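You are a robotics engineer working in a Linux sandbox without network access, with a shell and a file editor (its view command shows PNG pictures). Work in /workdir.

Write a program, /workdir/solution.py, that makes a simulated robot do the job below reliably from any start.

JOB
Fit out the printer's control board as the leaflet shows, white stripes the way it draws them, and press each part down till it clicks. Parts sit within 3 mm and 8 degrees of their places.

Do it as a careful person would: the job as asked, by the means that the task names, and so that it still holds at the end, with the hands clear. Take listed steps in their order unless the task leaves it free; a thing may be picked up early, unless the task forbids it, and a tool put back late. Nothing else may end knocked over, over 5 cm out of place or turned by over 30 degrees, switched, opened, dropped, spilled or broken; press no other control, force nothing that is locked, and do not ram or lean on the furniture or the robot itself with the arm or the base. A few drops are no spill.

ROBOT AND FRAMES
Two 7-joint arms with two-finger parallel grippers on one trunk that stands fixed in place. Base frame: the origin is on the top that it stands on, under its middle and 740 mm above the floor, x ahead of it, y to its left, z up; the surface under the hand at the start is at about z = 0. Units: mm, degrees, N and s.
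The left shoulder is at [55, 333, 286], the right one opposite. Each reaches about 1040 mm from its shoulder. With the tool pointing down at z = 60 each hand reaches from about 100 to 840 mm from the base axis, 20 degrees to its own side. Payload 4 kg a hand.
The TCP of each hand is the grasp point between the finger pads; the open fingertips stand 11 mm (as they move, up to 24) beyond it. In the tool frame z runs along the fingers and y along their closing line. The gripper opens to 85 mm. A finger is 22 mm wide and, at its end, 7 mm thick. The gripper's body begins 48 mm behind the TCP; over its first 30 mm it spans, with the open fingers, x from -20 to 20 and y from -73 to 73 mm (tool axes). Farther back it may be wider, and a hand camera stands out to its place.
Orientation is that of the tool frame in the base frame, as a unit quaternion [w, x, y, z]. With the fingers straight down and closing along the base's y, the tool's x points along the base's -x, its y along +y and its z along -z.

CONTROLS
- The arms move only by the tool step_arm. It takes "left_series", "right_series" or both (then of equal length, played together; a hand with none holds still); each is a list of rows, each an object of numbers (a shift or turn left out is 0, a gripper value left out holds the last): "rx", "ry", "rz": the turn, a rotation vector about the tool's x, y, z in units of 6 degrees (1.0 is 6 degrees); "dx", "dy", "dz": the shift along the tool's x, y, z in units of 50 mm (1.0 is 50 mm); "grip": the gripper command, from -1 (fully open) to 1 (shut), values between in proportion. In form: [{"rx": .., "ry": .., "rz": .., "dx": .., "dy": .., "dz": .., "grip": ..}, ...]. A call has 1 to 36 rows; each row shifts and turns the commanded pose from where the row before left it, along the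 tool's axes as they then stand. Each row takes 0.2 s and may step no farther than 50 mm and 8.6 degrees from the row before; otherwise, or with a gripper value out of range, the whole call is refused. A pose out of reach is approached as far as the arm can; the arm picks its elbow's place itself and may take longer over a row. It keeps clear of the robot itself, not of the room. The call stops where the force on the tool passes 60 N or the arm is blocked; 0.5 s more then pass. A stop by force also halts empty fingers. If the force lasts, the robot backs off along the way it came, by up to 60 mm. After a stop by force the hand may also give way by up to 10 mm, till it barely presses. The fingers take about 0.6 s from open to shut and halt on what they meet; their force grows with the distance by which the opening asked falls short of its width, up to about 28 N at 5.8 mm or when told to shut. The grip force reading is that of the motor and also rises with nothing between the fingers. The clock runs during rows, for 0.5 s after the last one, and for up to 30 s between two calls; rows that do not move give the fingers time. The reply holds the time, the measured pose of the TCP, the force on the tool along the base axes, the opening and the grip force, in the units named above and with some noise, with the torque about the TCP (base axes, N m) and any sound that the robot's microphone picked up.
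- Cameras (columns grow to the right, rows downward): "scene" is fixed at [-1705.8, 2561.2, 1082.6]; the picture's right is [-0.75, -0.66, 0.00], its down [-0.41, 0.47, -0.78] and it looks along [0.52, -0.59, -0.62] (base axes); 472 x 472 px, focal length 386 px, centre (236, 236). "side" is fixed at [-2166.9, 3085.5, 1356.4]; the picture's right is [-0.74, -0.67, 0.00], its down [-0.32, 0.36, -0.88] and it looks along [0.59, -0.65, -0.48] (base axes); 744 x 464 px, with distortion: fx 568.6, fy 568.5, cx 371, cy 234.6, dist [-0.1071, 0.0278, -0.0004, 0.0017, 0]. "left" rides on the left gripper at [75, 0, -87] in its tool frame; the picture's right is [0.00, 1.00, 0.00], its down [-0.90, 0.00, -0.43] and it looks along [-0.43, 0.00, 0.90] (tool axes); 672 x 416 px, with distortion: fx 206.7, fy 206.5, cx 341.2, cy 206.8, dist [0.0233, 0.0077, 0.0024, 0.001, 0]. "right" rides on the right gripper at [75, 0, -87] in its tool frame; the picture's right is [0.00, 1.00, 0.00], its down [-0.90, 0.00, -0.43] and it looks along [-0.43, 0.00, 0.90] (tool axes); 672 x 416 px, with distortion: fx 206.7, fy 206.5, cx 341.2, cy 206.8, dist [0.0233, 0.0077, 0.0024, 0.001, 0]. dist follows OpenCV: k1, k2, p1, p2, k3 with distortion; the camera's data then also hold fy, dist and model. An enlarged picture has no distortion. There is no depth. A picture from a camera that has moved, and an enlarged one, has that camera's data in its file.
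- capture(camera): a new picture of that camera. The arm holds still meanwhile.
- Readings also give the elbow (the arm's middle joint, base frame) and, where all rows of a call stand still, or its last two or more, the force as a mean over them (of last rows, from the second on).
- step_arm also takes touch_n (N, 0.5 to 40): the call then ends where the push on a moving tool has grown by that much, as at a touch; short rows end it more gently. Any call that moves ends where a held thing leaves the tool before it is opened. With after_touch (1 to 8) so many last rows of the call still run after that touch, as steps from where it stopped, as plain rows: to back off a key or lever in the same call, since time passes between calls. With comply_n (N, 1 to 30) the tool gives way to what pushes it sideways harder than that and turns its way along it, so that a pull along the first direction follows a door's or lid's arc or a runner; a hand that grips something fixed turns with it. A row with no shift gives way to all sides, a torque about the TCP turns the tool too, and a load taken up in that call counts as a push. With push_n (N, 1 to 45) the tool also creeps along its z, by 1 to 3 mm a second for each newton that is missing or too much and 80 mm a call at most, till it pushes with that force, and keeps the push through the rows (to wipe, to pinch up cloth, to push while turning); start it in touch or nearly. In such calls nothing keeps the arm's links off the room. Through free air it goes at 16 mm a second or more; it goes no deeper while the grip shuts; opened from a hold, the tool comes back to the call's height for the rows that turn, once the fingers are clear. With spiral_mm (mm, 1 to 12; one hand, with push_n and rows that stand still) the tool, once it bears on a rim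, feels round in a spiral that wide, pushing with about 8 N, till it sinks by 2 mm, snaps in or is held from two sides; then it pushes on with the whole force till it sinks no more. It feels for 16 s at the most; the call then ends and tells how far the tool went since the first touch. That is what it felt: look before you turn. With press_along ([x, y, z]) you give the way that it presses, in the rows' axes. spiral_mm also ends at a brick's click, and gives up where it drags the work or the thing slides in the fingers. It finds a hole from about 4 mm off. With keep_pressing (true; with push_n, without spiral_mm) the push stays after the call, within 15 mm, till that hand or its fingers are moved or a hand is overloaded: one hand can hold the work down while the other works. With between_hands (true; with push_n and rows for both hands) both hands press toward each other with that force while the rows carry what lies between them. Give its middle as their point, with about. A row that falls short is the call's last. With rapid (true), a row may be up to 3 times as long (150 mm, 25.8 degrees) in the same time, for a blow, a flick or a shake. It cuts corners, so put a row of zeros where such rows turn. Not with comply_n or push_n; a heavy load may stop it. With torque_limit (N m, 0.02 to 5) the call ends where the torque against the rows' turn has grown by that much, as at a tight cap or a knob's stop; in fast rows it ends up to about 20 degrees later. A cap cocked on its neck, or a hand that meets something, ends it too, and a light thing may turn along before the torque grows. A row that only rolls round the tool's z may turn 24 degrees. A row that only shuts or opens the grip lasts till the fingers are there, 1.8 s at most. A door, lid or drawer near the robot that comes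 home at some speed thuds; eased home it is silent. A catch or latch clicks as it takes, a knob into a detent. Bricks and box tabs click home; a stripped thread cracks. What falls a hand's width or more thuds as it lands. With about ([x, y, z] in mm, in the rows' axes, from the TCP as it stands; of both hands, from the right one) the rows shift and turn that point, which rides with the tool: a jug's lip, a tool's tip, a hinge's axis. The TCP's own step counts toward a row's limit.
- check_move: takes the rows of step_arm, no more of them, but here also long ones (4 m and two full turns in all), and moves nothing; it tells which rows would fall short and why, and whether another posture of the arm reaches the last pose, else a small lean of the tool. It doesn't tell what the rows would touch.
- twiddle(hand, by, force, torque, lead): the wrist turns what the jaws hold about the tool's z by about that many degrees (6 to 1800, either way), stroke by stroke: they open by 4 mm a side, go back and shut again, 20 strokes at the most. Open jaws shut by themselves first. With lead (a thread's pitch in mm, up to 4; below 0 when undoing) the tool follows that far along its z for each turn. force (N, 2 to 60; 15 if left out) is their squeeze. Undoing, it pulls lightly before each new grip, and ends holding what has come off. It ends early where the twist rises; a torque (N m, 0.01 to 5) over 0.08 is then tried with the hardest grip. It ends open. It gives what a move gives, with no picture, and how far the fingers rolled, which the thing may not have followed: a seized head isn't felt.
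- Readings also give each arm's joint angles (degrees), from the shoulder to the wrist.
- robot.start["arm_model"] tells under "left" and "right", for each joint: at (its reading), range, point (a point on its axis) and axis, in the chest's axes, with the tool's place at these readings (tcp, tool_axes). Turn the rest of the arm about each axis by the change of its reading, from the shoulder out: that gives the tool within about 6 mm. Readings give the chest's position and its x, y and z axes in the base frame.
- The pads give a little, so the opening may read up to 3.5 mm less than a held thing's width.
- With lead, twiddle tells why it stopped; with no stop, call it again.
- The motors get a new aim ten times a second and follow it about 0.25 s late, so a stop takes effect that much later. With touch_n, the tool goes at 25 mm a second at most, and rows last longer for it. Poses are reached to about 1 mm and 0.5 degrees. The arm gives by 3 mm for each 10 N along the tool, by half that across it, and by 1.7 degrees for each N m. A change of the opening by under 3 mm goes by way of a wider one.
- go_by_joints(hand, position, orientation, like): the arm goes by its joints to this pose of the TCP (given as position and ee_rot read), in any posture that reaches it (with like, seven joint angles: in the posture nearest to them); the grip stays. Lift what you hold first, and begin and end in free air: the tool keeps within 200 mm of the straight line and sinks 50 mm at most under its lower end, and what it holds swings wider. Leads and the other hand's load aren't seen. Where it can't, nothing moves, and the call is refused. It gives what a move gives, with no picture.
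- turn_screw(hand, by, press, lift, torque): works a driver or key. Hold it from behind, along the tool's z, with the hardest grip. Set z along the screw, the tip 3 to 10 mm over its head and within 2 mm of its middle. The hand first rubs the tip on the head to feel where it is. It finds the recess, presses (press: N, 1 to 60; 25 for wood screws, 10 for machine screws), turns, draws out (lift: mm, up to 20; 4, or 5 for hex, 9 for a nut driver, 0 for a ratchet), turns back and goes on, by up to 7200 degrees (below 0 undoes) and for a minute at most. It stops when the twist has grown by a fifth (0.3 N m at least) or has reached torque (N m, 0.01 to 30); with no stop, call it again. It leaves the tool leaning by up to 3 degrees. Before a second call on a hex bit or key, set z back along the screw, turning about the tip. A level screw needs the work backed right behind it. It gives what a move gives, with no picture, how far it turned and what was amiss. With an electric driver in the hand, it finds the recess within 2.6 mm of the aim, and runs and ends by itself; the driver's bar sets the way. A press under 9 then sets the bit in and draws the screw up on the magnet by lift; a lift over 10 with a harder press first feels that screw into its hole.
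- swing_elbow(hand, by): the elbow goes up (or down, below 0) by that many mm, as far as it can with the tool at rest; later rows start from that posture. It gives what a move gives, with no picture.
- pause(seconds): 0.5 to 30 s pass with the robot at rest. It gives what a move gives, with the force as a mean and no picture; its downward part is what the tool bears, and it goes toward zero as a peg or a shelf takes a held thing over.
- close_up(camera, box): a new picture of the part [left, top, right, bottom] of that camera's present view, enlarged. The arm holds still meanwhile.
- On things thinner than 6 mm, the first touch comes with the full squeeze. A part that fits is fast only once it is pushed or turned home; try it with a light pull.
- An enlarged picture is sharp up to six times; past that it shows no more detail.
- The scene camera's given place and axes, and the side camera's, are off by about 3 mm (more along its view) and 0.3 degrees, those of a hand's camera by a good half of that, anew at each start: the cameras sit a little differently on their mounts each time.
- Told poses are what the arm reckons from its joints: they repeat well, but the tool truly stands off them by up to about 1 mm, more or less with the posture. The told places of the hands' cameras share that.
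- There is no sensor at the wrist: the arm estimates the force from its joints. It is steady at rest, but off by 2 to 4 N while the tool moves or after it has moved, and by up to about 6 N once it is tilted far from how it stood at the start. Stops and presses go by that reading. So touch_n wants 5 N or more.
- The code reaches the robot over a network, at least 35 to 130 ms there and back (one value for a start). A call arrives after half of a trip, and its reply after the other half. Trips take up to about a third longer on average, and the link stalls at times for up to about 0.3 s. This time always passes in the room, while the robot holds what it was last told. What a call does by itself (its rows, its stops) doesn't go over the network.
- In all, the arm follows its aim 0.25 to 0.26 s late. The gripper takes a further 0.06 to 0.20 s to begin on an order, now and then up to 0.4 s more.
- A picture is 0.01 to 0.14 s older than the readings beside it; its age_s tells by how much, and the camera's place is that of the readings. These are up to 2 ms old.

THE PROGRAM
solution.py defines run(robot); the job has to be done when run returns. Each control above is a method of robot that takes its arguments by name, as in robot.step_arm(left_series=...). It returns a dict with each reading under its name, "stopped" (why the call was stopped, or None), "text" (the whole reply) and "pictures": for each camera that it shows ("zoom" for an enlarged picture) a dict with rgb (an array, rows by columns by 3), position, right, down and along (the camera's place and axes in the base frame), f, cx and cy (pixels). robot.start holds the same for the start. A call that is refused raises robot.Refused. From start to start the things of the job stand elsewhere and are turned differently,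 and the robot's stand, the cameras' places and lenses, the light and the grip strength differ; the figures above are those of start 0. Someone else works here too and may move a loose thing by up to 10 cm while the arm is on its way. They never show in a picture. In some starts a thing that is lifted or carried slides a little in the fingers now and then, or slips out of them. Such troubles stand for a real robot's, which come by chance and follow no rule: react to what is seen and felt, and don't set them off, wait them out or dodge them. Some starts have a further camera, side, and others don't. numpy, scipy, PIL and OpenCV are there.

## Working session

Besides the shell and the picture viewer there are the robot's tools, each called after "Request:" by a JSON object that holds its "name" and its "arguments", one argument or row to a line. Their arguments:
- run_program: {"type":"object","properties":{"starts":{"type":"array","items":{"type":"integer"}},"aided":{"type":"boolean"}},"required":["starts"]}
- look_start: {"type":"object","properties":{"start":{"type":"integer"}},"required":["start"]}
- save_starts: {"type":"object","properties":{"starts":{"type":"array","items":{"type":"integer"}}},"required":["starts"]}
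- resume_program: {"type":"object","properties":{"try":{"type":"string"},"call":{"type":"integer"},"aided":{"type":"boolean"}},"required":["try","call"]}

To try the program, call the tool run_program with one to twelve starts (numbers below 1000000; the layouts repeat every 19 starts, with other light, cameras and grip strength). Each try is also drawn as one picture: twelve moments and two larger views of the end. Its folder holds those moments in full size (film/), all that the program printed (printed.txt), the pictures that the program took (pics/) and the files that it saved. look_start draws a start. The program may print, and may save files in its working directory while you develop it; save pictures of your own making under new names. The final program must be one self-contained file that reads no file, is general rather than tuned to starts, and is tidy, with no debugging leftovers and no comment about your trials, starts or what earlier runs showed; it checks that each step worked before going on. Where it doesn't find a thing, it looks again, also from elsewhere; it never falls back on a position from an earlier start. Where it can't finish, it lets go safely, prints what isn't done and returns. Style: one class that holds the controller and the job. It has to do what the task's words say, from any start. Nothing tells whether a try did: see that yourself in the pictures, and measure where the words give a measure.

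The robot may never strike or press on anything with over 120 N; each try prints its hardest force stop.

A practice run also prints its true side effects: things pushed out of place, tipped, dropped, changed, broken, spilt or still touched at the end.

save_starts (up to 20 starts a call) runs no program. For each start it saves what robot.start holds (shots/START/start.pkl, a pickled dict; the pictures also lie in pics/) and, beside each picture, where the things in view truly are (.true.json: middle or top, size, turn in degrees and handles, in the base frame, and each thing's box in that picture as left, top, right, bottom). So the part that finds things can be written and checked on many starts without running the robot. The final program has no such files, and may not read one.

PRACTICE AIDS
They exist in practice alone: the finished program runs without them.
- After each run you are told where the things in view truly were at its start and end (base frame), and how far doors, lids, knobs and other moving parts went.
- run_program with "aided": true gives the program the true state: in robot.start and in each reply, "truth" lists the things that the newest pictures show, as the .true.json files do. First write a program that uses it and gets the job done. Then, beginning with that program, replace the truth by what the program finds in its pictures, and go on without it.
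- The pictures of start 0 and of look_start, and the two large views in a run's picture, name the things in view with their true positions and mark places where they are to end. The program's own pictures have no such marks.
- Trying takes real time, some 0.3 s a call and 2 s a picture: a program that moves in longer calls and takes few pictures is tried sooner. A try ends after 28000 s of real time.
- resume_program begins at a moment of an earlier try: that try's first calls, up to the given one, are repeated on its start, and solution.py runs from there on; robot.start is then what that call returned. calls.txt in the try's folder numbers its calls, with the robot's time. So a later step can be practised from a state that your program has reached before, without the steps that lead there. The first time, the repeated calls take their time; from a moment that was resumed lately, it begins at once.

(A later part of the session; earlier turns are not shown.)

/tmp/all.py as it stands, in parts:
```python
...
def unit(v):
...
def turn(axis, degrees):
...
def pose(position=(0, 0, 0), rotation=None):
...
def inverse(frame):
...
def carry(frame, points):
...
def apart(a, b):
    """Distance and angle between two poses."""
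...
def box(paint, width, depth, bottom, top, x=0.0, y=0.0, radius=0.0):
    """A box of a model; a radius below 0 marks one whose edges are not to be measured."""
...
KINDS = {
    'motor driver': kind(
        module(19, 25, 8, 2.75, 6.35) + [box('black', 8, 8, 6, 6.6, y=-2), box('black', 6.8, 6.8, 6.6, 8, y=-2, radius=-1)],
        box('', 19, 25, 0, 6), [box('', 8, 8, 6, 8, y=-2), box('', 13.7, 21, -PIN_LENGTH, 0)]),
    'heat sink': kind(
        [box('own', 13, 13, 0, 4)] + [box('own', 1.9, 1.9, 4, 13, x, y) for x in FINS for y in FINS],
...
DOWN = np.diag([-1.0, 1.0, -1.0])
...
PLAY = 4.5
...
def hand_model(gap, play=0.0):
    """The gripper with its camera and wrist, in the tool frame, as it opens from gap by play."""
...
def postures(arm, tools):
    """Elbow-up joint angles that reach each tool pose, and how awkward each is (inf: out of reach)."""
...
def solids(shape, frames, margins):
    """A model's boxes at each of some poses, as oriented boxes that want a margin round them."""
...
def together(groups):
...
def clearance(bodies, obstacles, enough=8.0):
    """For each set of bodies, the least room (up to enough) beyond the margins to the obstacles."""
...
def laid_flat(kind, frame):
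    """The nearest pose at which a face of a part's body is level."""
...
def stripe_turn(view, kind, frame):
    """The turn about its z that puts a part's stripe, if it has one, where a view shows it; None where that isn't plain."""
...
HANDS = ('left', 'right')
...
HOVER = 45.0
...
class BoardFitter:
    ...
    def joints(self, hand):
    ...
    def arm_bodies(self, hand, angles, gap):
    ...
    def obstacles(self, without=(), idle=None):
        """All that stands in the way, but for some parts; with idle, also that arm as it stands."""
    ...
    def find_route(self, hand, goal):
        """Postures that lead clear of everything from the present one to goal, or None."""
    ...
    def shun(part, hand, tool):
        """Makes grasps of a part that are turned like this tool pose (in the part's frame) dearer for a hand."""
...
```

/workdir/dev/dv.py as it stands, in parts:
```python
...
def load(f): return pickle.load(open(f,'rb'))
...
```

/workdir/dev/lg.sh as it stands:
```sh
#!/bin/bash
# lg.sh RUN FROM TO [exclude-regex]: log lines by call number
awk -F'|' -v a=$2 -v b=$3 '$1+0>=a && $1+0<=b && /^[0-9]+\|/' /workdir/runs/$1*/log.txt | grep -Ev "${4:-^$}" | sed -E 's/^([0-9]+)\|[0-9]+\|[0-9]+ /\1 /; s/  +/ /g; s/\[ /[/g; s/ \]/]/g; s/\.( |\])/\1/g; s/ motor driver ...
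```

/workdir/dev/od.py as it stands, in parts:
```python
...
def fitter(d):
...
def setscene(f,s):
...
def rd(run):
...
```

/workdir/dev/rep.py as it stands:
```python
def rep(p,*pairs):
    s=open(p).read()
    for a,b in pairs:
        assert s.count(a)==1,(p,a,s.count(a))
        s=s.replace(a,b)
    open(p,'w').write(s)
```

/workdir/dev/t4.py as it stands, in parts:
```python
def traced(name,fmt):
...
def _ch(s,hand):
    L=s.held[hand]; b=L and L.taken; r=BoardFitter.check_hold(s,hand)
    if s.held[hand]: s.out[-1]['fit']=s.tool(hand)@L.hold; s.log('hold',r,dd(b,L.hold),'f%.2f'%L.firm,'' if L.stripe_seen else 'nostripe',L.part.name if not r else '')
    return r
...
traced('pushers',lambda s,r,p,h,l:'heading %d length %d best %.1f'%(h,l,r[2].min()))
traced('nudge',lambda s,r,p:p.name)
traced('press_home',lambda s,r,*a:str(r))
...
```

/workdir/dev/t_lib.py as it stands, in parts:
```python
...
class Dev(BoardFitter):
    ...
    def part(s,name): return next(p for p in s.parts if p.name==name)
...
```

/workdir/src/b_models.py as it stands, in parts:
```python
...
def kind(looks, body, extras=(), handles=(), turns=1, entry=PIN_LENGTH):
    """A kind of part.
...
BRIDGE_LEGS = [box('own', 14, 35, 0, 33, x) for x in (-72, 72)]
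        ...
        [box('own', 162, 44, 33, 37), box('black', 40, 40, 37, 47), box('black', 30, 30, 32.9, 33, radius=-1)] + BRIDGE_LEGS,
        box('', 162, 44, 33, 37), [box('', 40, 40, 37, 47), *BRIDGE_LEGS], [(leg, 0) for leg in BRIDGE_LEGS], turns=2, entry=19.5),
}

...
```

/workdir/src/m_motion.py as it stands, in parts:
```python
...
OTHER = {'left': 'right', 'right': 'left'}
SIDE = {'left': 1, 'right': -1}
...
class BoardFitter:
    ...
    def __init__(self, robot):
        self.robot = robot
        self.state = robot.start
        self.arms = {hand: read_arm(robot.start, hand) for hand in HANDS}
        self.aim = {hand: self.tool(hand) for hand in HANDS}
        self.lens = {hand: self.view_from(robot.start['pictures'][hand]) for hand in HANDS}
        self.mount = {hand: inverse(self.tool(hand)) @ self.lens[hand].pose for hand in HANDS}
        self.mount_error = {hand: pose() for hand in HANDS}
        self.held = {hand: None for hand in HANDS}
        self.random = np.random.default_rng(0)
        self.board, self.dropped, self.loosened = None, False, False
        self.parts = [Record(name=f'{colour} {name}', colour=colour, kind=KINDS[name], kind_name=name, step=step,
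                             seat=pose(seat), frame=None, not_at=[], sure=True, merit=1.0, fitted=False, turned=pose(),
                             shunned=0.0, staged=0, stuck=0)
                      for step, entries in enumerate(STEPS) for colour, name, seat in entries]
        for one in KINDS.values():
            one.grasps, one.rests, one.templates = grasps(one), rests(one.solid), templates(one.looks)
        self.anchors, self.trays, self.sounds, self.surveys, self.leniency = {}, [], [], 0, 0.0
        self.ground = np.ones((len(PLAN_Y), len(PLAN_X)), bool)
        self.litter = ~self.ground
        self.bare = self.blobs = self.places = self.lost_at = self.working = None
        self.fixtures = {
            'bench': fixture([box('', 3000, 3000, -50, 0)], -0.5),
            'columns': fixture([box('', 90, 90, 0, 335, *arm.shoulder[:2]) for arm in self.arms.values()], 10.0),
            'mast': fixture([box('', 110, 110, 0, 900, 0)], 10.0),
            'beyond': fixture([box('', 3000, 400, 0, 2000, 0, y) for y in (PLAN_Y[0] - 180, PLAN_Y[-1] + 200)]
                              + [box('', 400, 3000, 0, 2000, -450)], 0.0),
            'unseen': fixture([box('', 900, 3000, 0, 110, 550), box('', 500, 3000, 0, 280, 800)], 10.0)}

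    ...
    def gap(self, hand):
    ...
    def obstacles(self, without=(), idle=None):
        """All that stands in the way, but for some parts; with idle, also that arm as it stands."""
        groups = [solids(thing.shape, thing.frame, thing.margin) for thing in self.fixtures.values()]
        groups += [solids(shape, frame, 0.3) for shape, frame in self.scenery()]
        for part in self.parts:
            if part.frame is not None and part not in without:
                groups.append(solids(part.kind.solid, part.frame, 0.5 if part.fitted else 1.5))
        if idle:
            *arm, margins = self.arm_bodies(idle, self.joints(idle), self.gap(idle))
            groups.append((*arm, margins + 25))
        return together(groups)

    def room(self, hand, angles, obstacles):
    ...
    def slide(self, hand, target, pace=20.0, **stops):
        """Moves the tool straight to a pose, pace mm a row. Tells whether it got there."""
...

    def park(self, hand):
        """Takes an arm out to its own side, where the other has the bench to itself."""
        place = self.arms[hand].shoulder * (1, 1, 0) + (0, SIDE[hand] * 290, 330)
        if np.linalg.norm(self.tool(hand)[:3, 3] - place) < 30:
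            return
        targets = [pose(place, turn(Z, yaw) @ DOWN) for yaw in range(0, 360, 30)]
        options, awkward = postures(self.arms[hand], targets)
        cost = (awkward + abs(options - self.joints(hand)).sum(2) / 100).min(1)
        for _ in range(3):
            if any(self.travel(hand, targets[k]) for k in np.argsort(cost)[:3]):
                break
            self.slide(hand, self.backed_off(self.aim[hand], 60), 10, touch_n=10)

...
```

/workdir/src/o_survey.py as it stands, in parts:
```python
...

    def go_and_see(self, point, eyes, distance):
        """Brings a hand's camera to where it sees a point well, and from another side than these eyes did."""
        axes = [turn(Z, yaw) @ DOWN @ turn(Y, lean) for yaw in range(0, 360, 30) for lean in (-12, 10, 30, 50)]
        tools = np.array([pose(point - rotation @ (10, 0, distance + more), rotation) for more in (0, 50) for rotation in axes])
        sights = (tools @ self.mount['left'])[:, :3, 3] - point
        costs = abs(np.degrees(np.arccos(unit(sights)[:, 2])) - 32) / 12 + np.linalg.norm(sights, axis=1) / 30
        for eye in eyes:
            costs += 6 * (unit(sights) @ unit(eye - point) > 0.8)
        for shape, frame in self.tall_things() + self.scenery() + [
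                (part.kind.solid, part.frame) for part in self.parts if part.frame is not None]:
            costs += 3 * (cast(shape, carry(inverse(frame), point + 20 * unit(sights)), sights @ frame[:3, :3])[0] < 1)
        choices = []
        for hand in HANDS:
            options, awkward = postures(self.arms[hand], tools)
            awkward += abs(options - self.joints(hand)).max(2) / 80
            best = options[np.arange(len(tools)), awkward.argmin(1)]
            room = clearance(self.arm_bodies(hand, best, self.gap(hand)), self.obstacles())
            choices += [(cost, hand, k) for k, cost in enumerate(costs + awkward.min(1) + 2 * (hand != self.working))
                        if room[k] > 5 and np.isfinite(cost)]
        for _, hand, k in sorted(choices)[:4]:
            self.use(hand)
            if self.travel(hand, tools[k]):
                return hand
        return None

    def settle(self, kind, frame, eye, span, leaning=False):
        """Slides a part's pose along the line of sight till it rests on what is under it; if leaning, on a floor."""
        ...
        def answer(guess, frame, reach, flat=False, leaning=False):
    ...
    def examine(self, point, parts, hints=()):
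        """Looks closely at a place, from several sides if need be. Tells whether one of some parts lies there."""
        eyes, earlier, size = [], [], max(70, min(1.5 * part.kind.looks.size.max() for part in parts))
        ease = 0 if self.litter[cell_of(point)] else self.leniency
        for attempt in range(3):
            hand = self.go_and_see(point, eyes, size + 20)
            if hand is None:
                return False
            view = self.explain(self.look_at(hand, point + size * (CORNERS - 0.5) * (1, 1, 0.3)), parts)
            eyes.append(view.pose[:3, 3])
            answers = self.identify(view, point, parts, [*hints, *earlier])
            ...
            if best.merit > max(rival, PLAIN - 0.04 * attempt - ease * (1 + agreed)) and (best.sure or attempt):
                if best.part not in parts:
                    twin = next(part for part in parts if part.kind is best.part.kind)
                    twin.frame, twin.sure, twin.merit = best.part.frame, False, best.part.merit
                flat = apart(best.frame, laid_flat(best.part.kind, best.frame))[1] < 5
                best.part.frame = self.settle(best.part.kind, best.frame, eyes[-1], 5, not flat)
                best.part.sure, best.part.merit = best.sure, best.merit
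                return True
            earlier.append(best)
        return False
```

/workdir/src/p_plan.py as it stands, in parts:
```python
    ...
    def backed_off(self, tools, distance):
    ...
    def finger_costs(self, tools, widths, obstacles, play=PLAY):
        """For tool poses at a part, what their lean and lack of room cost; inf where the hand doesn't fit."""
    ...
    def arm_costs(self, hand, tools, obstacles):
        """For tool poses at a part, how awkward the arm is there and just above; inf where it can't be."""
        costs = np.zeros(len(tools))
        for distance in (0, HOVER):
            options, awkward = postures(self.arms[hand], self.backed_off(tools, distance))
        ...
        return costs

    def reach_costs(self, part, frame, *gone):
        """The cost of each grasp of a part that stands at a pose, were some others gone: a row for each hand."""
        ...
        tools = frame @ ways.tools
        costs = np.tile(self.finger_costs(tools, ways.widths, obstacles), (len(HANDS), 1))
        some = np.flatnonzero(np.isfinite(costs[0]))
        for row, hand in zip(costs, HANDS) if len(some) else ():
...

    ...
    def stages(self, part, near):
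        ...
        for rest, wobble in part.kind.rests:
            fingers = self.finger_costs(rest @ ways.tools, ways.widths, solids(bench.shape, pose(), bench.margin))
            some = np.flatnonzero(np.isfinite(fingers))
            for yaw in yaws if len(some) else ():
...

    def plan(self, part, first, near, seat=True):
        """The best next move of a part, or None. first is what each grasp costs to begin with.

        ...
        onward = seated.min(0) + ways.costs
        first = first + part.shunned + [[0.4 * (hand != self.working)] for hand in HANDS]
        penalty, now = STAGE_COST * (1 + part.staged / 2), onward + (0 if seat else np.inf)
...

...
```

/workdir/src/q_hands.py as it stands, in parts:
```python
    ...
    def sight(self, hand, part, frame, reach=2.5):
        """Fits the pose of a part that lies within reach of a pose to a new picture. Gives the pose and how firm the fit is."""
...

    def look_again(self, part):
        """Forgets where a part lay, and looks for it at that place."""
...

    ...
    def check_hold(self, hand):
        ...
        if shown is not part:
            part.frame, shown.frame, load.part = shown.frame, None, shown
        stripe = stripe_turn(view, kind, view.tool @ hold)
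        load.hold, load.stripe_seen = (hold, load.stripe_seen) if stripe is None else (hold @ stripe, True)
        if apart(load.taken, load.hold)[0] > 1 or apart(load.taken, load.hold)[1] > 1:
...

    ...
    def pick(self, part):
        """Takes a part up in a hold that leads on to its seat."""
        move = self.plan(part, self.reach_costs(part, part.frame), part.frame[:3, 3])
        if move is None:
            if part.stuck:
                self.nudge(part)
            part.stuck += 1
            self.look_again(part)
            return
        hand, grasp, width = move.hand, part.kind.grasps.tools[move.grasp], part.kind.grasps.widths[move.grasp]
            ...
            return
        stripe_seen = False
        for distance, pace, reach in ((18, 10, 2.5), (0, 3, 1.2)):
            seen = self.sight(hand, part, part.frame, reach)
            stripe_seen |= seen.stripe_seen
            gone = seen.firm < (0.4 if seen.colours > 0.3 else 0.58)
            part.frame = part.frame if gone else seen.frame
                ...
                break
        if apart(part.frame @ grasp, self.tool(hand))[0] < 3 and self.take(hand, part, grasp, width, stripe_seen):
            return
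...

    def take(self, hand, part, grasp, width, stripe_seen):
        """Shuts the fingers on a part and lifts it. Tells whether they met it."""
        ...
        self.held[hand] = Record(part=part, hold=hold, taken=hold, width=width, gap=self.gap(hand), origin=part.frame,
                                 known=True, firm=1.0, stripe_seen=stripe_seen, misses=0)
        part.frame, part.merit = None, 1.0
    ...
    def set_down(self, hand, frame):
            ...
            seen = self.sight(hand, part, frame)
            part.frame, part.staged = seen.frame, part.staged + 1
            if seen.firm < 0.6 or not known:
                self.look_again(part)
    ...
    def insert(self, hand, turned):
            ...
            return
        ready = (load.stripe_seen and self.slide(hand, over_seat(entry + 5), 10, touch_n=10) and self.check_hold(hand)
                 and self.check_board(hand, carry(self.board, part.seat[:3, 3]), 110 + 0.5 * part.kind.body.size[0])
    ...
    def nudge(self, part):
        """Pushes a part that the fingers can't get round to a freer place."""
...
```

View /workdir/pics/m.png

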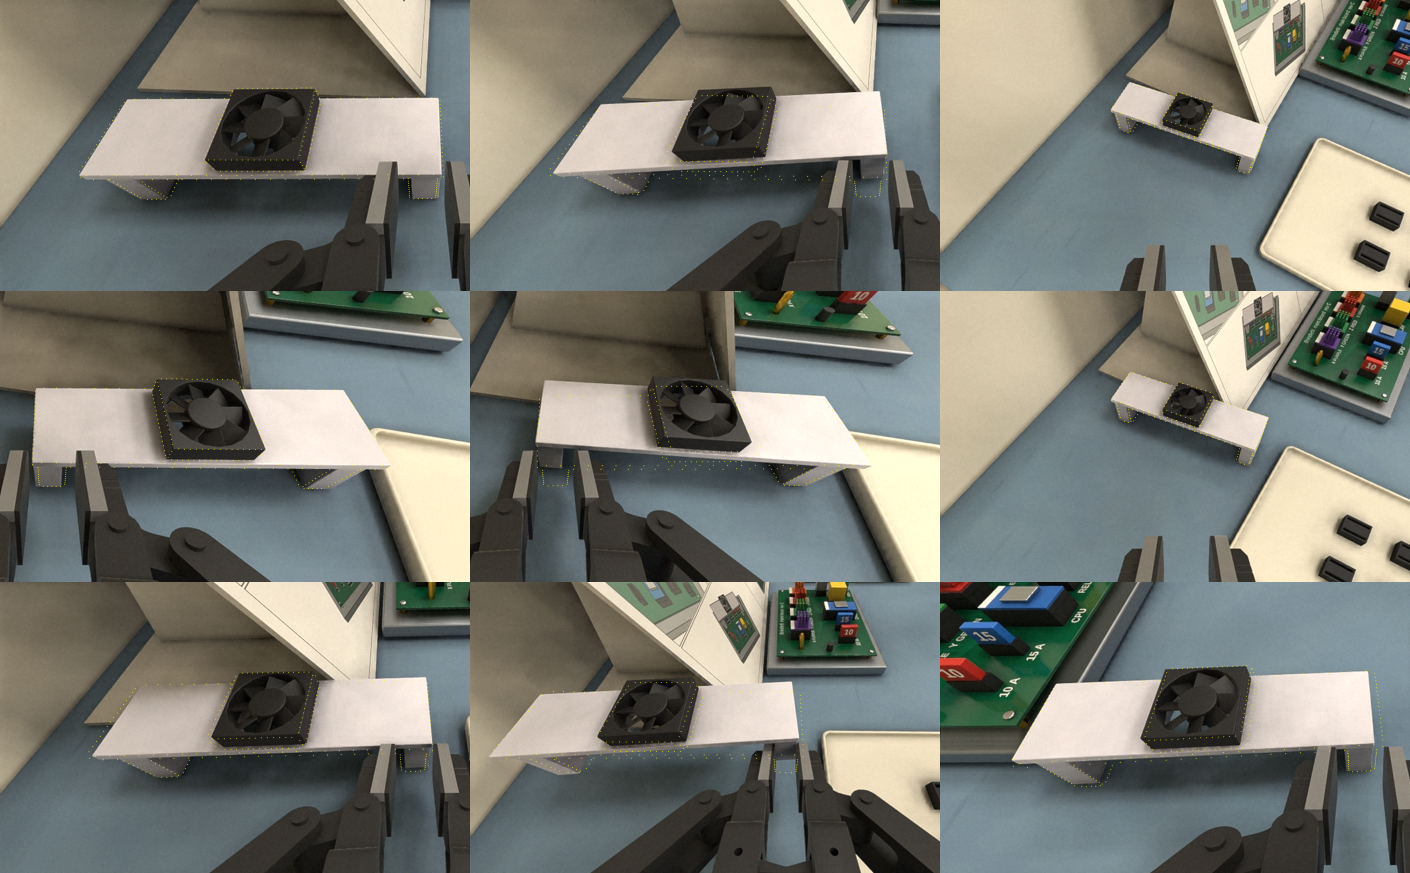

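```bash
cd /workdir; python3 - <<'E'
exec(open('/workdir/dev/rep.py').read())
rep('src/b_models.py',("box('', 162, 44, 33, 37), [box('', 40, 40, 37, 47), *BRIDGE_LEGS], [(leg, 0) for leg in BRIDGE_LEGS], turns=2, entry=19.5),",
"box('', 162, 44, 33, 37), [box('', 40, 40, 37, 47), *BRIDGE_LEGS],\n        [(leg, 0) for leg in BRIDGE_LEGS] + [(box('', 42, 44, 33, 37, x), 1) for x in (-60, 60)], turns=2, entry=19.5),"))
rep('src/p_plan.py',('''        costs = np.tile(self.finger_costs(tools, ways.widths, obstacles), (len(HANDS), 1))
''','''        costs = np.tile(self.finger_costs(tools, ways.widths, obstacles) + self.brushing(part, frame), (len(HANDS), 1))
'''),
('''    def reach_costs(self, part, frame, *gone):''','''    def brushing(self, part, frame):
        """For each grasp of a part that stands at a pose: inf where the hand would meet the part itself on its way in."""
        ways, own = part.kind.grasps, solids(part.kind.solid, frame, 0.0)
        tools, costs = frame @ ways.tools, np.zeros(len(ways.tools))
        for width, distance in itertools.product(np.unique(ways.widths), (4, 9, 16, 26)):
            some = np.flatnonzero((ways.widths == width) & ~ways.fitting & (tools[:, 2, 2] < 0))
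            bodies = solids(hand_model(width, PLAY), self.backed_off(tools[some], distance), 0.0)
            costs[some[clearance(bodies, own, 1.0) < -0.1]] = np.inf
        return costs

    def reach_costs(self, part, frame, *gone):'''),
('''            fingers = self.finger_costs(rest @ ways.tools, ways.widths, solids(bench.shape, pose(), bench.margin))
''','''            fingers = self.finger_costs(rest @ ways.tools, ways.widths, solids(bench.shape, pose(), bench.margin)) + self.brushing(part, rest)
'''))
E
cat > dev/o_plan.py <<'E'
exec(open('/workdir/dev/od.py').read())
run,call,name=sys.argv[1:4]; d=rd(run); f=fitter(d); P={p.name:p for p in f.parts}
r=[r for r in d['views'] if r['call']<=int(call) and 'scene' in r][-1]; setscene(f,r['scene']); p=P[name]; f.working='left'
for q in f.parts:
    if q.turned is None: q.turned=pose()
    if q.step<p.step: q.fitted=True
t0=time.time(); c=f.reach_costs(p,p.frame); print(p.frame.round(2),np.isfinite(c).sum(1),len(c[0]))
m=f.plan(p,c,p.frame[:3,3]); g=p.kind.grasps
print(m and (m.hand,m.cost,g.widths[m.grasp],g.tools[m.grasp][:3].round(2),m.stage is not None and m.stage[:3].round(1)),time.time()-t0)
E
python3 dev/o_plan.py 026_start125 885 "pale fan bridge"; python3 dev/o_plan.py 026_start128 1502 "red fuse"; grep "identify.*red fuse" runs/026_start128/log.txt | head -3 | cut -c1-160
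```

```text
[[  1.    -0.05  -0.   602.27]
 [  0.05   1.     0.   414.06]
 [  0.    -0.     1.    -0.17]
 [  0.     0.     0.     1.  ]] [431   0] 23416
('left', np.float64(15.053336864515344), np.float64(44.0), array([[ -0.97,   0.  ,   0.26, -64.49],
       [  0.  ,   1.  ,   0.  ,   0.  ],
       [ -0.26,   0.  ,  -0.97,  51.77]]), array([[ -0.5,   0.9,   0. , 576. ],
       [ -0.9,  -0.5,   0. , 500. ],
       [  0. ,   0. ,   1. ,   0. ]])) 3.830354928970337
[[  -0.02    0.87    0.49  311.55]
 [   0.78    0.32   -0.54 -280.43]
 [  -0.63    0.37   -0.69   13.89]
 [   0.      0.      0.      1.  ]] [5 0] 28594
('left', np.float64(25.56641133196256), np.float64(19.0), array([[  0.71,   0.  ,   0.71, -22.6 ],
       [  0.  ,   1.  ,   0.  ,   0.  ],
       [ -0.71,   0.  ,   0.71,  -7.86]]), array([[  0. ,  -1. ,   0. , 208. ],
       [  0. ,   0. ,   1. , -15.3],
       [ -1. ,   0. ,   0. ,   2.7]])) 3.0995190143585205
56|105|200 identify left [440. 280.  12.] red heat sink c[444.1 283.9  18.1] up[-0.04 -0.01  1.  ] yaw114 m 0.70 s 0.66 | other red fuse 0.61 | alt 0.77
58|112|210 identify left [440. 280.  12.] red heat sink c[444.8 278.1  17.1] up[-0.03  0.03  1.  ] yaw24 m 0.67 s 0.61 | other red fuse 0.56 | alt 0.71
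60|119|219 identify left [440. 280.  12.] red heat sink c[441.3 279.8  10.6] up[0. 0. 1.] yaw-67 m 0.86 s 0.82 | other red fuse 0.61 | alt 0.75
```

```bash
cd /workdir; grep "identify.* red fuse c" runs/026_start128/log.txt | head -3 | cut -c1-160; c=$(grep "identify.* red fuse c" runs/026_start128/log.txt | head -3 | cut -d'|' -f1 | paste -sd,); python3 dev/o_v.py 026_start128:$c; cat >> dev/o_plan.py <<'E'
if len(sys.argv)>4:
    T=f.backed_off(p.frame@g.tools[m.grasp],HOVER); o,a=postures(f.arms[m.hand],T); print(o[0].round(),a.round(1))
    print('room',clearance(f.arm_bodies(m.hand,o[0],30),f.obstacles()))
    for q in (o[0][np.isfinite(a[0])]): print([ (n,clearance(f.arm_bodies(m.hand,q,30),solids(t.shape,t.frame,t.margin),60.0).round()[0]) for n,t in f.fixtures.items()])
E
python3 dev/o_plan.py 026_start128 1502 "red fuse" x | tail -22
```

```text
72|149|297 identify left [ 314. -284.    6.] red fuse c[ 313.7 -281.9   10.6] up[-0.63  0.37 -0.69] yaw92 m 0.86 s 0.96 | other None | alt 0.71
       [  0.  ,   1.  ,   0.  ,   0.  ],
       [ -0.71,   0.  ,   0.71,  -7.86]]), array([[  0. ,  -1. ,   0. , 208. ],
       [  0. ,   0. ,   1. , -15.3],
       [ -1. ,   0. ,   0. ,   2.7]])) 3.497182607650757
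[[  79.   68.    0.   36.   21.   83.  166.]
 [  79.   68.    0.   36. -159.  -83.  -14.]
 [  73.   70.  -25.   35.   44.   87.  159.]
 [  73.   70.  -25.   35. -136.  -87.  -21.]
 [  86.   69.   25.   37.   -2.   81.  175.]
 [  86.   69.   25.   37.  178.  -81.   -5.]
 [  68.   75.  -50.   35.   66.   94.  154.]
 [  68.   75.  -50.   35. -114.  -94.  -26.]
 [  91.   72.   50.   37.  -26.   83. -177.]
 [  91.   72.   50.   37.  154.  -83.    3.]] [[2.1 2.9 1.5 2.1 inf inf 1.6 2.2 inf 3.1]]
room [ -4.42  -4.42   8.     8.   -35.45 -35.45   8.     8.   -63.07 -63.07]
[('columns', np.float64(12.0)), ('mast', np.float64(-4.0)), ('beyond', np.float64(60.0)), ('wall', np.float64(60.0)), ('tall', np.float64(60.0)), ('clutter', np.float64(60.0)), ('bench', np.float64(45.0))]
[('columns', np.float64(12.0)), ('mast', np.float64(-4.0)), ('beyond', np.float64(60.0)), ('wall', np.float64(60.0)), ('tall', np.float64(60.0)), ('clutter', np.float64(60.0)), ('bench', np.float64(46.0))]
[('columns', np.float64(17.0)), ('mast', np.float64(25.0)), ('beyond', np.float64(60.0)), ('wall', np.float64(60.0)), ('tall', np.float64(60.0)), ('clutter', np.float64(60.0)), ('bench', np.float64(45.0))]
[('columns', np.float64(17.0)), ('mast', np.float64(25.0)), ('beyond', np.float64(60.0)), ('wall', np.float64(60.0)), ('tall', np.float64(60.0)), ('clutter', np.float64(60.0)), ('bench', np.float64(45.0))]
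[('columns', np.float64(17.0)), ('mast', np.float64(47.0)), ('beyond', np.float64(60.0)), ('wall', np.float64(60.0)), ('tall', np.float64(60.0)), ('clutter', np.float64(60.0)), ('bench', np.float64(45.0))]
[('columns', np.float64(17.0)), ('mast', np.float64(47.0)), ('beyond', np.float64(60.0)), ('wall', np.float64(60.0)), ('tall', np.float64(60.0)), ('clutter', np.float64(60.0)), ('bench', np.float64(45.0))]
[('columns', np.float64(-14.0)), ('mast', np.float64(-63.0)), ('beyond', np.float64(60.0)), ('wall', np.float64(60.0)), ('tall', np.float64(60.0)), ('clutter', np.float64(60.0)), ('bench', np.float64(46.0))]
```

View /workdir/pics/m.png

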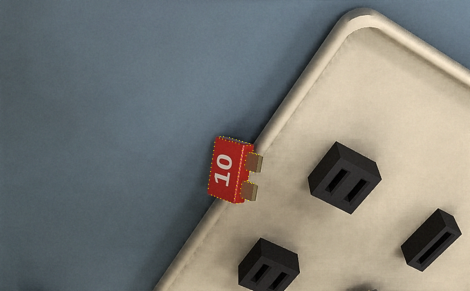

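```bash
cd /workdir; cat >> dev/o_plan.py <<'E'
if len(sys.argv)>4:
    place=f.arms['right'].shoulder*(1,1,0)+(0,-290,330); oo,aa=postures(f.arms['right'],[pose(place,turn(Z,y)@DOWN) for y in (0,90,180,270)])
    f.state=dict(f.state); f.state['left_joint angles']=[46,44,-2,81,12,66,36]; f.state['left_finger_gap']=30; f.state['right_finger_gap']=85
    for k in range(4):
        f.state['right_joint angles']=oo[k,aa[k].argmin()]; ob=f.obstacles(idle='right')
        print(f.joints('right').round(),clearance(f.arm_bodies('left',o[0],30),ob).round(),[f.find_route('left',o[0,j]) is not None for j in (2,6)])
E
python3 dev/o_plan.py 026_start128 1502 "red fuse" x | tail -4
```

```text
[-90.  -2.   0. 105.   0.  78. -90.] [-23. -23. -23. -23. -35. -35. -23. -23. -63. -63.] [True, True]
[-90.  -2.   0. 105.   0.  78.   0.] [-23. -23. -23. -23. -35. -35. -23. -23. -63. -63.] [True, True]
[-90.  -2.   0. 105.   0.  78.  90.] [-23. -23. -23. -23. -35. -35. -23. -22. -63. -63.] [True, True]
[ -90.   -2.    0.  105.    0.   78. -180.] [-23. -23. -23. -23. -35. -35. -23. -23. -63. -63.] [True, True]
```

```bash
cd /workdir; python3 - <<'E'
exec(open('/workdir/dev/rep.py').read())
rep('src/m_motion.py',('''        if idle:
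            *arm, margins = self.arm_bodies(idle, self.joints(idle), self.gap(idle))
            groups.append((*arm, margins + 25))
        return together(groups)
''','''        return together(groups + [self.idle_arm(idle, self.joints(idle))] if idle else groups)

    def idle_arm(self, hand, angles):
        *arm, margins = self.arm_bodies(hand, angles, self.gap(hand))
        return *arm, margins + 25

    def with_parked_arm(self, hand, obstacles):
        """Some obstacles of a hand, and the other arm as it stands when parked."""
        options, awkward = postures(self.arms[OTHER[hand]], pose(self.parking_place(OTHER[hand]), DOWN))
        return together([obstacles, self.idle_arm(OTHER[hand], options[0, awkward.argmin()])])
'''),('''    def park(self, hand):
        """Takes an arm out to its own side, where the other has the bench to itself."""
        place = self.arms[hand].shoulder * (1, 1, 0) + (0, SIDE[hand] * 290, 330)
''','''    def parking_place(self, hand):
        return self.arms[hand].shoulder * (1, 1, 0) + (0, SIDE[hand] * 290, 330)

    def park(self, hand):
        """Takes an arm out to its own side, where the other has the bench to itself."""
        place = self.parking_place(hand)
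'''))
rep('src/p_plan.py',('''        costs = np.zeros(len(tools))
        for distance in (0, HOVER):''','''        costs, obstacles = np.zeros(len(tools)), self.with_parked_arm(hand, obstacles)
        for distance in (0, HOVER):'''),
("        first = first + part.shunned + [[0.4 * (hand != self.working)] for hand in HANDS]","        first = first + np.where(part.shunned < 9, part.shunned, np.inf) + [[0.4 * (hand != self.working)] for hand in HANDS]"))
rep('src/o_survey.py',("clearance(self.arm_bodies(hand, best, self.gap(hand)), self.obstacles())","clearance(self.arm_bodies(hand, best, self.gap(hand)), self.with_parked_arm(hand, self.obstacles()))"))
rep('src/q_hands.py',('''                self.nudge(part)
            part.stuck += 1
''','''                self.nudge(part)
                part.shunned = 0.0
            part.stuck += 1
'''))
E
python3 dev/o_plan.py 026_start128 1502 "red fuse" | tail -2
X='slide True|hold True|set_gap|press_in True|snap|board True|seat True True|! step_arm stopped|sight d|REFUSED|nothing|340 855|390 795'
W=150 dev/lg.sh 026_start117 159 601 "$X" | head -40; echo;  W=150 dev/lg.sh 026_start128 85 494 "$X" | head -24
```

```text
 [   0.      0.      0.      1.  ]] [0 0] 28594
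None 3.9385862350463867
159 survey missing [] (526s)
159 ===== purpleD purpleD c[326.1 58.6 7.1] up[0 0 1] yaw-173
159 plan purpleD right w19 lean0 c1.1 cost 7.1 STAGE purpleD c[368 4 7] up[0 0 1] yaw120
171 plan purpleD right w19 lean0 c1.1 cost 7.2 STAGE purpleD c[368 -28 7] up[0 0 1] yaw120
180 plan purpleD left w25 lean0 c2.1 cost 2.7 SEAT
194 plan purpleD left w25 lean0 c2.1 cost 2.3 SEAT
195 TESTDROP purpleD [42 -19 88]
201 travel FAILED left [340 855 430] z[0 0 -1] x[0 -1 0] from [69 29 0 108 5 54 17]
247 identify right [210 44 30] purpleD c[206.5 40.6 36.8] up[0.45 -0.51 -0.73] yaw128 m 0.70 s 0.89 | other None | alt 0.68
250 identify right [386 -430 6] greyP c[385.5 -430.1 13.5] up[-0.03 0.97 0.25] yaw179 m 0.50 s 0.64 | other purpleD 0.27 | alt 0.42
254 identify right [386 -430 6] purpleD c[380.1 -429.9 15.8] up[-0.66 0.06 -0.75] yaw179 m 0.53 s 0.85 | other greyP 0.06 | alt 0.49
256 identify right [386 -430 6] purpleD c[380.2 -429.8 15.4] up[-0.66 0.06 -0.75] yaw179 m 0.50 s 0.79 | other greyP -0.00 | alt 0.50
262 identify right [384 -452 6] purpleD c[382 -442.5 14.2] up[0.38 -0.5 -0.78] yaw33 m 0.07 s 0.28 | other None | alt 0.06
265 identify right [336 -408 6] greyP c[339.7 -417.5 10.1] up[0.07 -0.89 0.46] yaw2 m 0.12 s 0.28 | other None | alt 0.12
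265 survey missing [] (166s)
265 plan purpleD left w19 lean135 c8.0 cost 27.4 STAGE purpleD c[368 -44 12.5] up[0 -1 0] yaw-30
278 plan purpleD left w19 lean135 c6.7 cost 25.9 STAGE purpleD c[368 -44 12.5] up[0 -1 0] yaw-30
289 plan purpleD left w19 lean-60 c8.4 cost 10.4 SEAT
300 plan purpleD left w19 lean-60 c8.4 cost 10.0 SEAT
305 plan purpleD left w19 lean-60 c8.4 cost 10.0 SEAT
310 plan purpleD left w19 lean-60 c6.8 cost 27.2 STAGE purpleD c[304 -44 12.5] up[0 -1 0] yaw-60
319 plan purpleD left w19 lean-60 c8.4 cost 10.4 SEAT
329 plan purpleD left w19 lean-60 c8.4 cost 10.2 SEAT
334 plan purpleD left w19 lean-60 c8.4 cost 10.3 SEAT
339 plan purpleD left w19 lean-60 c6.8 cost 29.0 STAGE purpleD c[304 -44 12.5] up[0 -1 0] yaw-60
348 plan purpleD left w19 lean-60 c8.4 cost 10.4 SEAT
358 plan purpleD left w19 lean-60 c8.4 cost 10.0 SEAT
363 plan purpleD left w19 lean-60 c8.4 cost 10.0 SEAT
368 plan purpleD left w19 lean-60 c6.8 cost 29.6 STAGE purpleD c[304 -44 12.5] up[0 -1 0] yaw-60
372 slide False z32.6 err[0 0.1 1.7] F[-1 0 2] stopped in row 5 (left hand): the force on the tool changed by as much as was asked; the commanded pose
377 plan purpleD left w19 lean-60 c8.4 cost 10.4 SEAT
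387 plan purpleD left w19 lean-60 c8.4 cost 10.0 SEAT
392 plan purpleD left w19 lean-60 c8.4 cost 10.0 SEAT
397 plan purpleD left w19 lean-60 c6.8 cost 31.6 STAGE purpleD c[304 -44 12.5] up[0 -1 0] yaw-60
406 plan purpleD left w19 lean-60 c8.4 cost 10.4 SEAT
416 plan purpleD left w19 lean-60 c8.4 cost 10.2 SEAT
421 plan purpleD left w19 lean-60 c8.4 cost 10.3 SEAT
426 plan purpleD left w19 lean-60 c6.8 cost 33.5 STAGE purpleD c[304 -44 12.5] up[0 -1 0] yaw-60
435 plan purpleD left w19 lean-60 c8.4 cost 10.4 SEAT
445 plan purpleD left w19 lean-60 c8.4 cost 10.0 SEAT

85 identify left [200 414 6] purpleD c[200 413.5 6.9] up[0 0 -1] yaw168 m 0.87 s 1.00 | other None | alt 0.87
85 survey missing [] (340s)
85 ===== purpleD purpleD c[200.1 413.5 7.1] up[0 0 -1] yaw168
85 plan purpleD left w19 lean-120 c4.0 cost 31.3 STAGE purpleD c[288 500 12.5] up[0 1 0] yaw-150
95 plan purpleD left w19 lean-120 c4.0 cost 28.9 STAGE purpleD c[352 500 12.5] up[0 1 0] yaw-150
105 plan purpleD left w19 lean-30 c2.0 cost 20.0 STAGE purpleD c[368 436 7] up[0 0 1] yaw0
116 plan purpleD left w19 lean-30 c2.0 cost 18.2 STAGE purpleD c[368 436 7] up[0 0 1] yaw0
122 slide False z25.1 err[0.5 0.2 1.6] F[-2 -1 2] stopped in row 5 (left hand): the force on the tool changed by as much as was asked; the commanded p
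127 plan purpleD right w19 lean-30 c8.6 cost 10.1 SEAT
140 plan purpleD right w19 lean-30 c8.6 cost 9.5 SEAT
144 TESTDROP purpleD [74 25 71]
150 identify right [482 -24 30] purpleD c[469.2 -29.9 30.3] up[0.01 -0.4 -0.92] yaw87 m 0.84 s 0.94 | other None | alt 0.80
150 plan purpleD right w19 lean-90 c2.2 cost 24.1 STAGE purpleD c[352 84 12.5] up[0 -1 0] yaw-90
162 plan purpleD right w19 lean-90 c2.2 cost 21.4 STAGE purpleD c[352 84 12.5] up[0 -1 0] yaw-90
174 plan purpleD right w19 lean-60 c8.4 cost 10.8 SEAT
184 plan purpleD right w19 lean-60 c8.4 cost 10.5 SEAT
190 plan purpleD right w19 lean-60 c8.4 cost 10.5 SEAT
195 plan purpleD right w19 lean-60 c6.8 cost 29.0 STAGE purpleD c[352 164 12.5] up[0 -1 0] yaw60
205 plan purpleD right w19 lean-60 c8.4 cost 10.8 SEAT
215 plan purpleD right w19 lean-60 c8.4 cost 10.5 SEAT
221 plan purpleD right w19 lean-60 c8.4 cost 10.5 SEAT
226 plan purpleD right w19 lean-60 c6.8 cost 30.5 STAGE purpleD c[352 164 12.5] up[0 -1 0] yaw60
236 plan purpleD right w19 lean-60 c8.4 cost 10.8 SEAT
246 plan purpleD right w19 lean-60 c8.4 cost 10.5 SEAT
```

```bash
cd /workdir; W=150 dev/lg.sh 026_start117 289 310 | head -40; W=150 dev/lg.sh 026_start128 174 195 | head -24; python3 dev/o_v.py 026_start117:293,295,300,303,304 026_start128:178,184,188,189
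```

```text
289 sight d[-0.5 -0.1 0.1] [0 0 0.4] f0.94 c0.92 nostripe
289 plan purpleD left w19 lean-60 c8.4 cost 10.4 SEAT
293 sight d[0.3 0 0] [-0.1 0 -0.5] f0.85 c0.85 nostripe
295 sight d[0.7 -0.6 0] [0.1 -0.1 0] f0.96 c0.93 nostripe
296 slide True z34.6 err[0.3 -0.1 -0.4] F[0 -1 1] 
297 set_gap gap 18.8 force 39 F[-0.4 -1.1 0.9]
300 hold True [0 -0.1 0] [0 0 0] f0.99 nostripe 
300 plan purpleD left w19 lean-60 c8.4 cost 10.0 SEAT
302 board True [0.4 0.3 0.3] yaw 0.19 z0.6 s0.75
303 hold True [0 -0.1 0] [0 0 -0.1] f0.99 nostripe 
305 plan purpleD left w19 lean-60 c8.4 cost 10.0 SEAT
307 board True [0.6 -0.6 0] yaw 0.02 z0.6 s0.74
308 hold True [0 -0.1 0] [0 0 -0.1] f0.99 nostripe 
310 plan purpleD left w19 lean-60 c6.8 cost 27.2 STAGE purpleD c[304 -44 12.5] up[0 -1 0] yaw-60
174 sight d[-0.1 0.4 0.1] [0 -0.1 -0.2] f0.84 c0.93 nostripe
174 plan purpleD right w19 lean-60 c8.4 cost 10.8 SEAT
177 sight d[-0.2 -0.3 0] [0 0.1 0.1] f0.96 c0.83 nostripe
179 sight d[0 0.4 0] [0 -0.2 0] f0.84 c0.89 nostripe
180 slide True z34.6 err[-0.2 -0.4 -0.1] F[0 -2 0] 
181 set_gap gap 18.8 force 42 F[-0.1 -1.6 0.7]
184 hold True [0 0 0] [-0.1 0 0.1] f0.98 nostripe 
184 plan purpleD right w19 lean-60 c8.4 cost 10.5 SEAT
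187 board True [0.2 -0.5 0.5] yaw 0.02 z0.3 s0.69
188 hold True [-0.1 0 -0.1] [-0.1 0 0.2] f0.95 nostripe 
190 plan purpleD right w19 lean-60 c8.4 cost 10.5 SEAT
192 board True [0 0 0.1] yaw 0.03 z0.5 s0.69
193 hold True [-0.1 0 -0.1] [-0.1 0 0.1] f0.98 nostripe 
195 plan purpleD right w19 lean-60 c6.8 cost 29.0 STAGE purpleD c[352 164 12.5] up[0 -1 0] yaw60
```

View /workdir/pics/m.png

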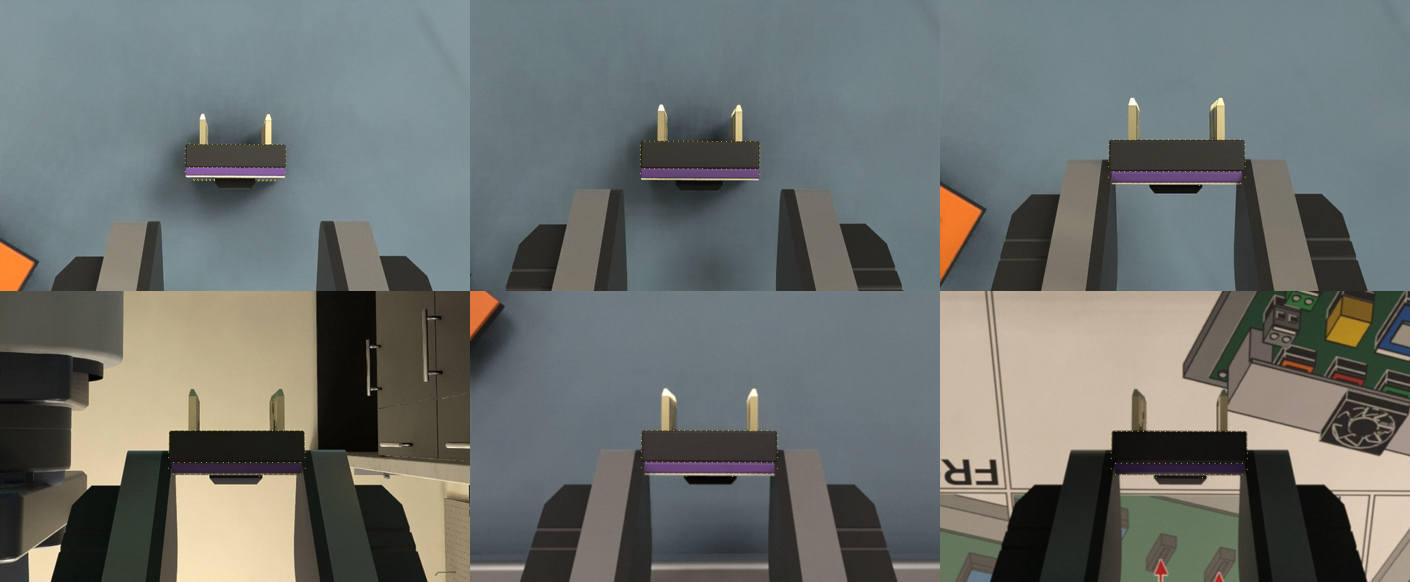

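```bash
cd /workdir; python3 - <<'E'
exec(open('/workdir/dev/rep.py').read())
rep('src/m_motion.py',("shunned=0.0, staged=0, stuck=0)","stripe_seen='white' not in KINDS[name].looks.paints, shunned=0.0, staged=0, stuck=0)"))
rep('src/o_survey.py',('''    def go_and_see(self, point, eyes, distance):
        """Brings a hand's camera to where it sees a point well, and from another side than these eyes did."""''',
'''    def go_and_see(self, point, eyes, distance, facing=Z):
        """Brings a hand's camera to where it sees a point well: on a face that looks some way, from another side than these eyes."""'''),
('''        for eye in eyes:
''','''        costs += 20 * np.maximum(0, 0.55 - unit(sights) @ facing)
        for eye in eyes:
'''),
('''                if best.part not in parts:
                    twin = next(part for part in parts if part.kind is best.part.kind)
                    twin.frame, twin.sure, twin.merit = best.part.frame, False, best.part.merit
                flat = apart(best.frame, laid_flat(best.part.kind, best.frame))[1] < 5
                best.part.frame = self.settle(best.part.kind, best.frame, eyes[-1], 5, not flat)
                best.part.sure, best.part.merit = best.sure, best.merit
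                return True
            earlier.append(best)
        return False
''','''                self.accept(best, view, parts)
                return True
            earlier.append(best)
        return False

    def accept(self, answer, view, missing):
        """Takes an answer for true. If its part was thought to lie elsewhere, a missing one of that kind lies there."""
        part, kind = answer.part, answer.part.kind
        if part not in missing:
            twin = next(other for other in missing if other.kind is kind)
            twin.frame, twin.sure, twin.merit, twin.stripe_seen = part.frame, False, part.merit, part.stripe_seen
        frame = self.settle(kind, answer.frame, view.pose[:3, 3], 5, apart(answer.frame, laid_flat(kind, answer.frame))[1] > 5)
        stripe = stripe_turn(view, kind, frame)
        part.frame, part.stripe_seen = (frame, False) if stripe is None else (frame @ stripe, True)
        part.sure, part.merit = answer.sure, answer.merit
'''))
rep('src/q_hands.py',('''    def look_again(self, part):''','''    def read_stripe(self, part):
        """Looks at a part's top to see which way its stripe lies."""
        hand = self.go_and_see(carry(part.frame, part.kind.looks.middle), [], 90, part.frame[:3, 2])
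        seen = hand and self.sight(hand, part, part.frame)
        if seen and seen.firm > 0.5:
            part.frame, part.stripe_seen = seen.frame, seen.stripe_seen

    def look_again(self, part):'''),
('''            part.frame, shown.frame, load.part = shown.frame, None, shown
''','''            part.frame, shown.frame, load.part = shown.frame, None, shown
            part.stripe_seen, shown.stripe_seen = shown.stripe_seen, part.stripe_seen
'''),
("        load.hold, load.stripe_seen = (hold, load.stripe_seen) if stripe is None else (hold @ stripe, True)","        load.hold, shown.stripe_seen = (hold, shown.stripe_seen) if stripe is None else (hold @ stripe, True)"),
('''        move = self.plan(part, self.reach_costs(part, part.frame), part.frame[:3, 3])
        if move is None:''','''        if not part.stripe_seen and part.frame[2, 2] > -0.2:
            self.read_stripe(part)
        move = self.plan(part, self.reach_costs(part, part.frame), part.frame[:3, 3])
        if move is None:'''),
('''        stripe_seen = False
        for distance''','''        for distance'''),
('''            stripe_seen |= seen.stripe_seen
''','''            part.stripe_seen |= seen.stripe_seen
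'''),
("self.take(hand, part, grasp, width, stripe_seen)","self.take(hand, part, grasp, width)"),
("def take(self, hand, part, grasp, width, stripe_seen):","def take(self, hand, part, grasp, width):"),
("known=True, firm=1.0, stripe_seen=stripe_seen, misses=0)","known=True, firm=1.0, misses=0)"),
("            part.frame, part.staged = seen.frame, part.staged + 1\n","            part.frame, part.staged, part.stripe_seen = seen.frame, part.staged + 1, part.stripe_seen or seen.stripe_seen\n"),
('''        ready = (load.stripe_seen and self.slide(''','''        if not part.stripe_seen:
            self.shun(part, hand, inverse(load.hold))
        ready = (part.stripe_seen and self.slide('''))
rep('dev/t4.py',("'' if L.stripe_seen else","'' if L.part.stripe_seen else"),("traced('nudge',","traced('read_stripe',lambda s,r,p:'%s %s'%(p.name,p.stripe_seen))\ntraced('in_the_way',lambda s,r,p:r and r.name)\ntraced('nudge',"))
E
X='slide True|hold True|set_gap|press_in True|snap|board True|seat True True|! step_arm stopped|sight d|REFUSED|nothing|340 855|390 795'
W=150 dev/lg.sh 026_start121 405 744 "$X" | head -44; echo;  W=150 dev/lg.sh 026_start124 451 785 "$X" | head -30
```

```text
405 FITTED purpleS
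405 ===== greenS greenS c[275.9 -63.7 6.6] up[0 0 1] yaw28
405 plan greenS left w13 lean0 c1.1 cost 1.1 SEAT
415 plan greenS left w13 lean0 c1.1 cost 1.1 SEAT
416 TESTDROP greenS [42 32 90]
422 travel FAILED left [420 745 430] z[0 0 -1] x[0 -1 0] from [50 59 0 46 8 84 39]
488 travel FAILED right [488 -447 56] z[0 -0.77 -0.64] x[0 -0.64 0.77] from [21 50 2 100 52 64 -147]
502 survey missing ['greenS'] (147s)
525 travel FAILED left [390 795 430] z[0 0 -1] x[0 -1 0] from [-77 -3 13 105 0 78 -90]
547 identify left [516 -48 30] greenS c[527.4 -47 19.7] up[-0.49 -0.06 -0.87] yaw6 m 0.79 s 0.65 | other None | alt 0.71
547 survey missing [] (99s)
547 plan greenS None
549 identify left [528 -47 19] greenS c[527.4 -47.4 19.8] up[-0.49 0 -0.87] yaw1 m 0.88 s 0.86 | other None | alt 0.72
549 look_again greenS True
549 plan greenS None
549 pushers heading 120 length 15 best inf
549 bring_tips None n0 None
549 pushers heading 240 length 15 best inf
549 bring_tips None n0 None
549 pushers heading 270 length 30 best inf
549 bring_tips None n0 None
549 pushers heading 240 length 24 best inf
549 bring_tips None n0 None
549 pushers heading 90 length 30 best inf
549 bring_tips None n0 None
549 pushers heading 270 length 15 best inf
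549 bring_tips None n0 None
549 pushers heading 120 length 24 best inf
549 bring_tips None n0 None
549 pushers heading 210 length 12 best inf
549 bring_tips None n0 None
549 pushers heading 180 length 12 best inf
549 bring_tips None n0 None
549 pushers heading 90 length 15 best 5.8
553 bring_tips left n2 at [513.8 -67.2 49.3] z[0.5 0 -0.87] y[-0.87 0 -0.5] gap 0 (15s)
559 nudge greenS (42s)
562 identify left [528 -33 19] greenS c[526.9 -33.1 20.6] up[-0.43 0.09 -0.9] yaw-14 m 0.93 s 0.86 | other None | alt 0.74
562 look_again greenS True (8s)
562 plan greenS None
562 pushers heading 240 length 24 best inf
562 bring_tips None n0 None
562 pushers heading 270 length 30 best inf
562 bring_tips None n0 None
562 pushers heading 90 length 30 best inf

451 FITTED purpleS
451 ===== greenS greenS c[441.4 463 10.2] up[0 0 1] yaw135
451 plan greenS left w13 lean0 c1.1 cost 1.7 SEAT
464 plan greenS left w13 lean0 c1.0 cost 1.3 SEAT
465 TESTDROP greenS [-3 -14 83]
471 travel FAILED left [390 795 430] z[0 0 -1] x[0 -1 0] from [36 21 -1 124 14 44 41]
527 travel FAILED left [429 -228 56] z[0.77 0 -0.64] x[0.64 0 0.77] from [-77 -3 13 105 0 78 -90] (8s)
553 survey missing ['greenS'] (155s)
576 travel FAILED left [340 855 430] z[0 0 -1] x[0 -1 0] from [-77 -3 13 105 0 78 -91]
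636 survey missing ['greenS'] (174s)
710 survey missing ['greenS'] (178s)
710 travel FAILED left [390 795 430] z[0 0 -1] x[0 -1 0] from [67 67 1 32 10 76 112]
785 survey missing ['greenS'] (166s)
785 NOT FITTED greenS
785 ===== redS redS c[560.8 520.1 6.7] up[0 0 1] yaw176
785 plan redS left w13 lean0 c1.2 cost 1.9 SEAT
```

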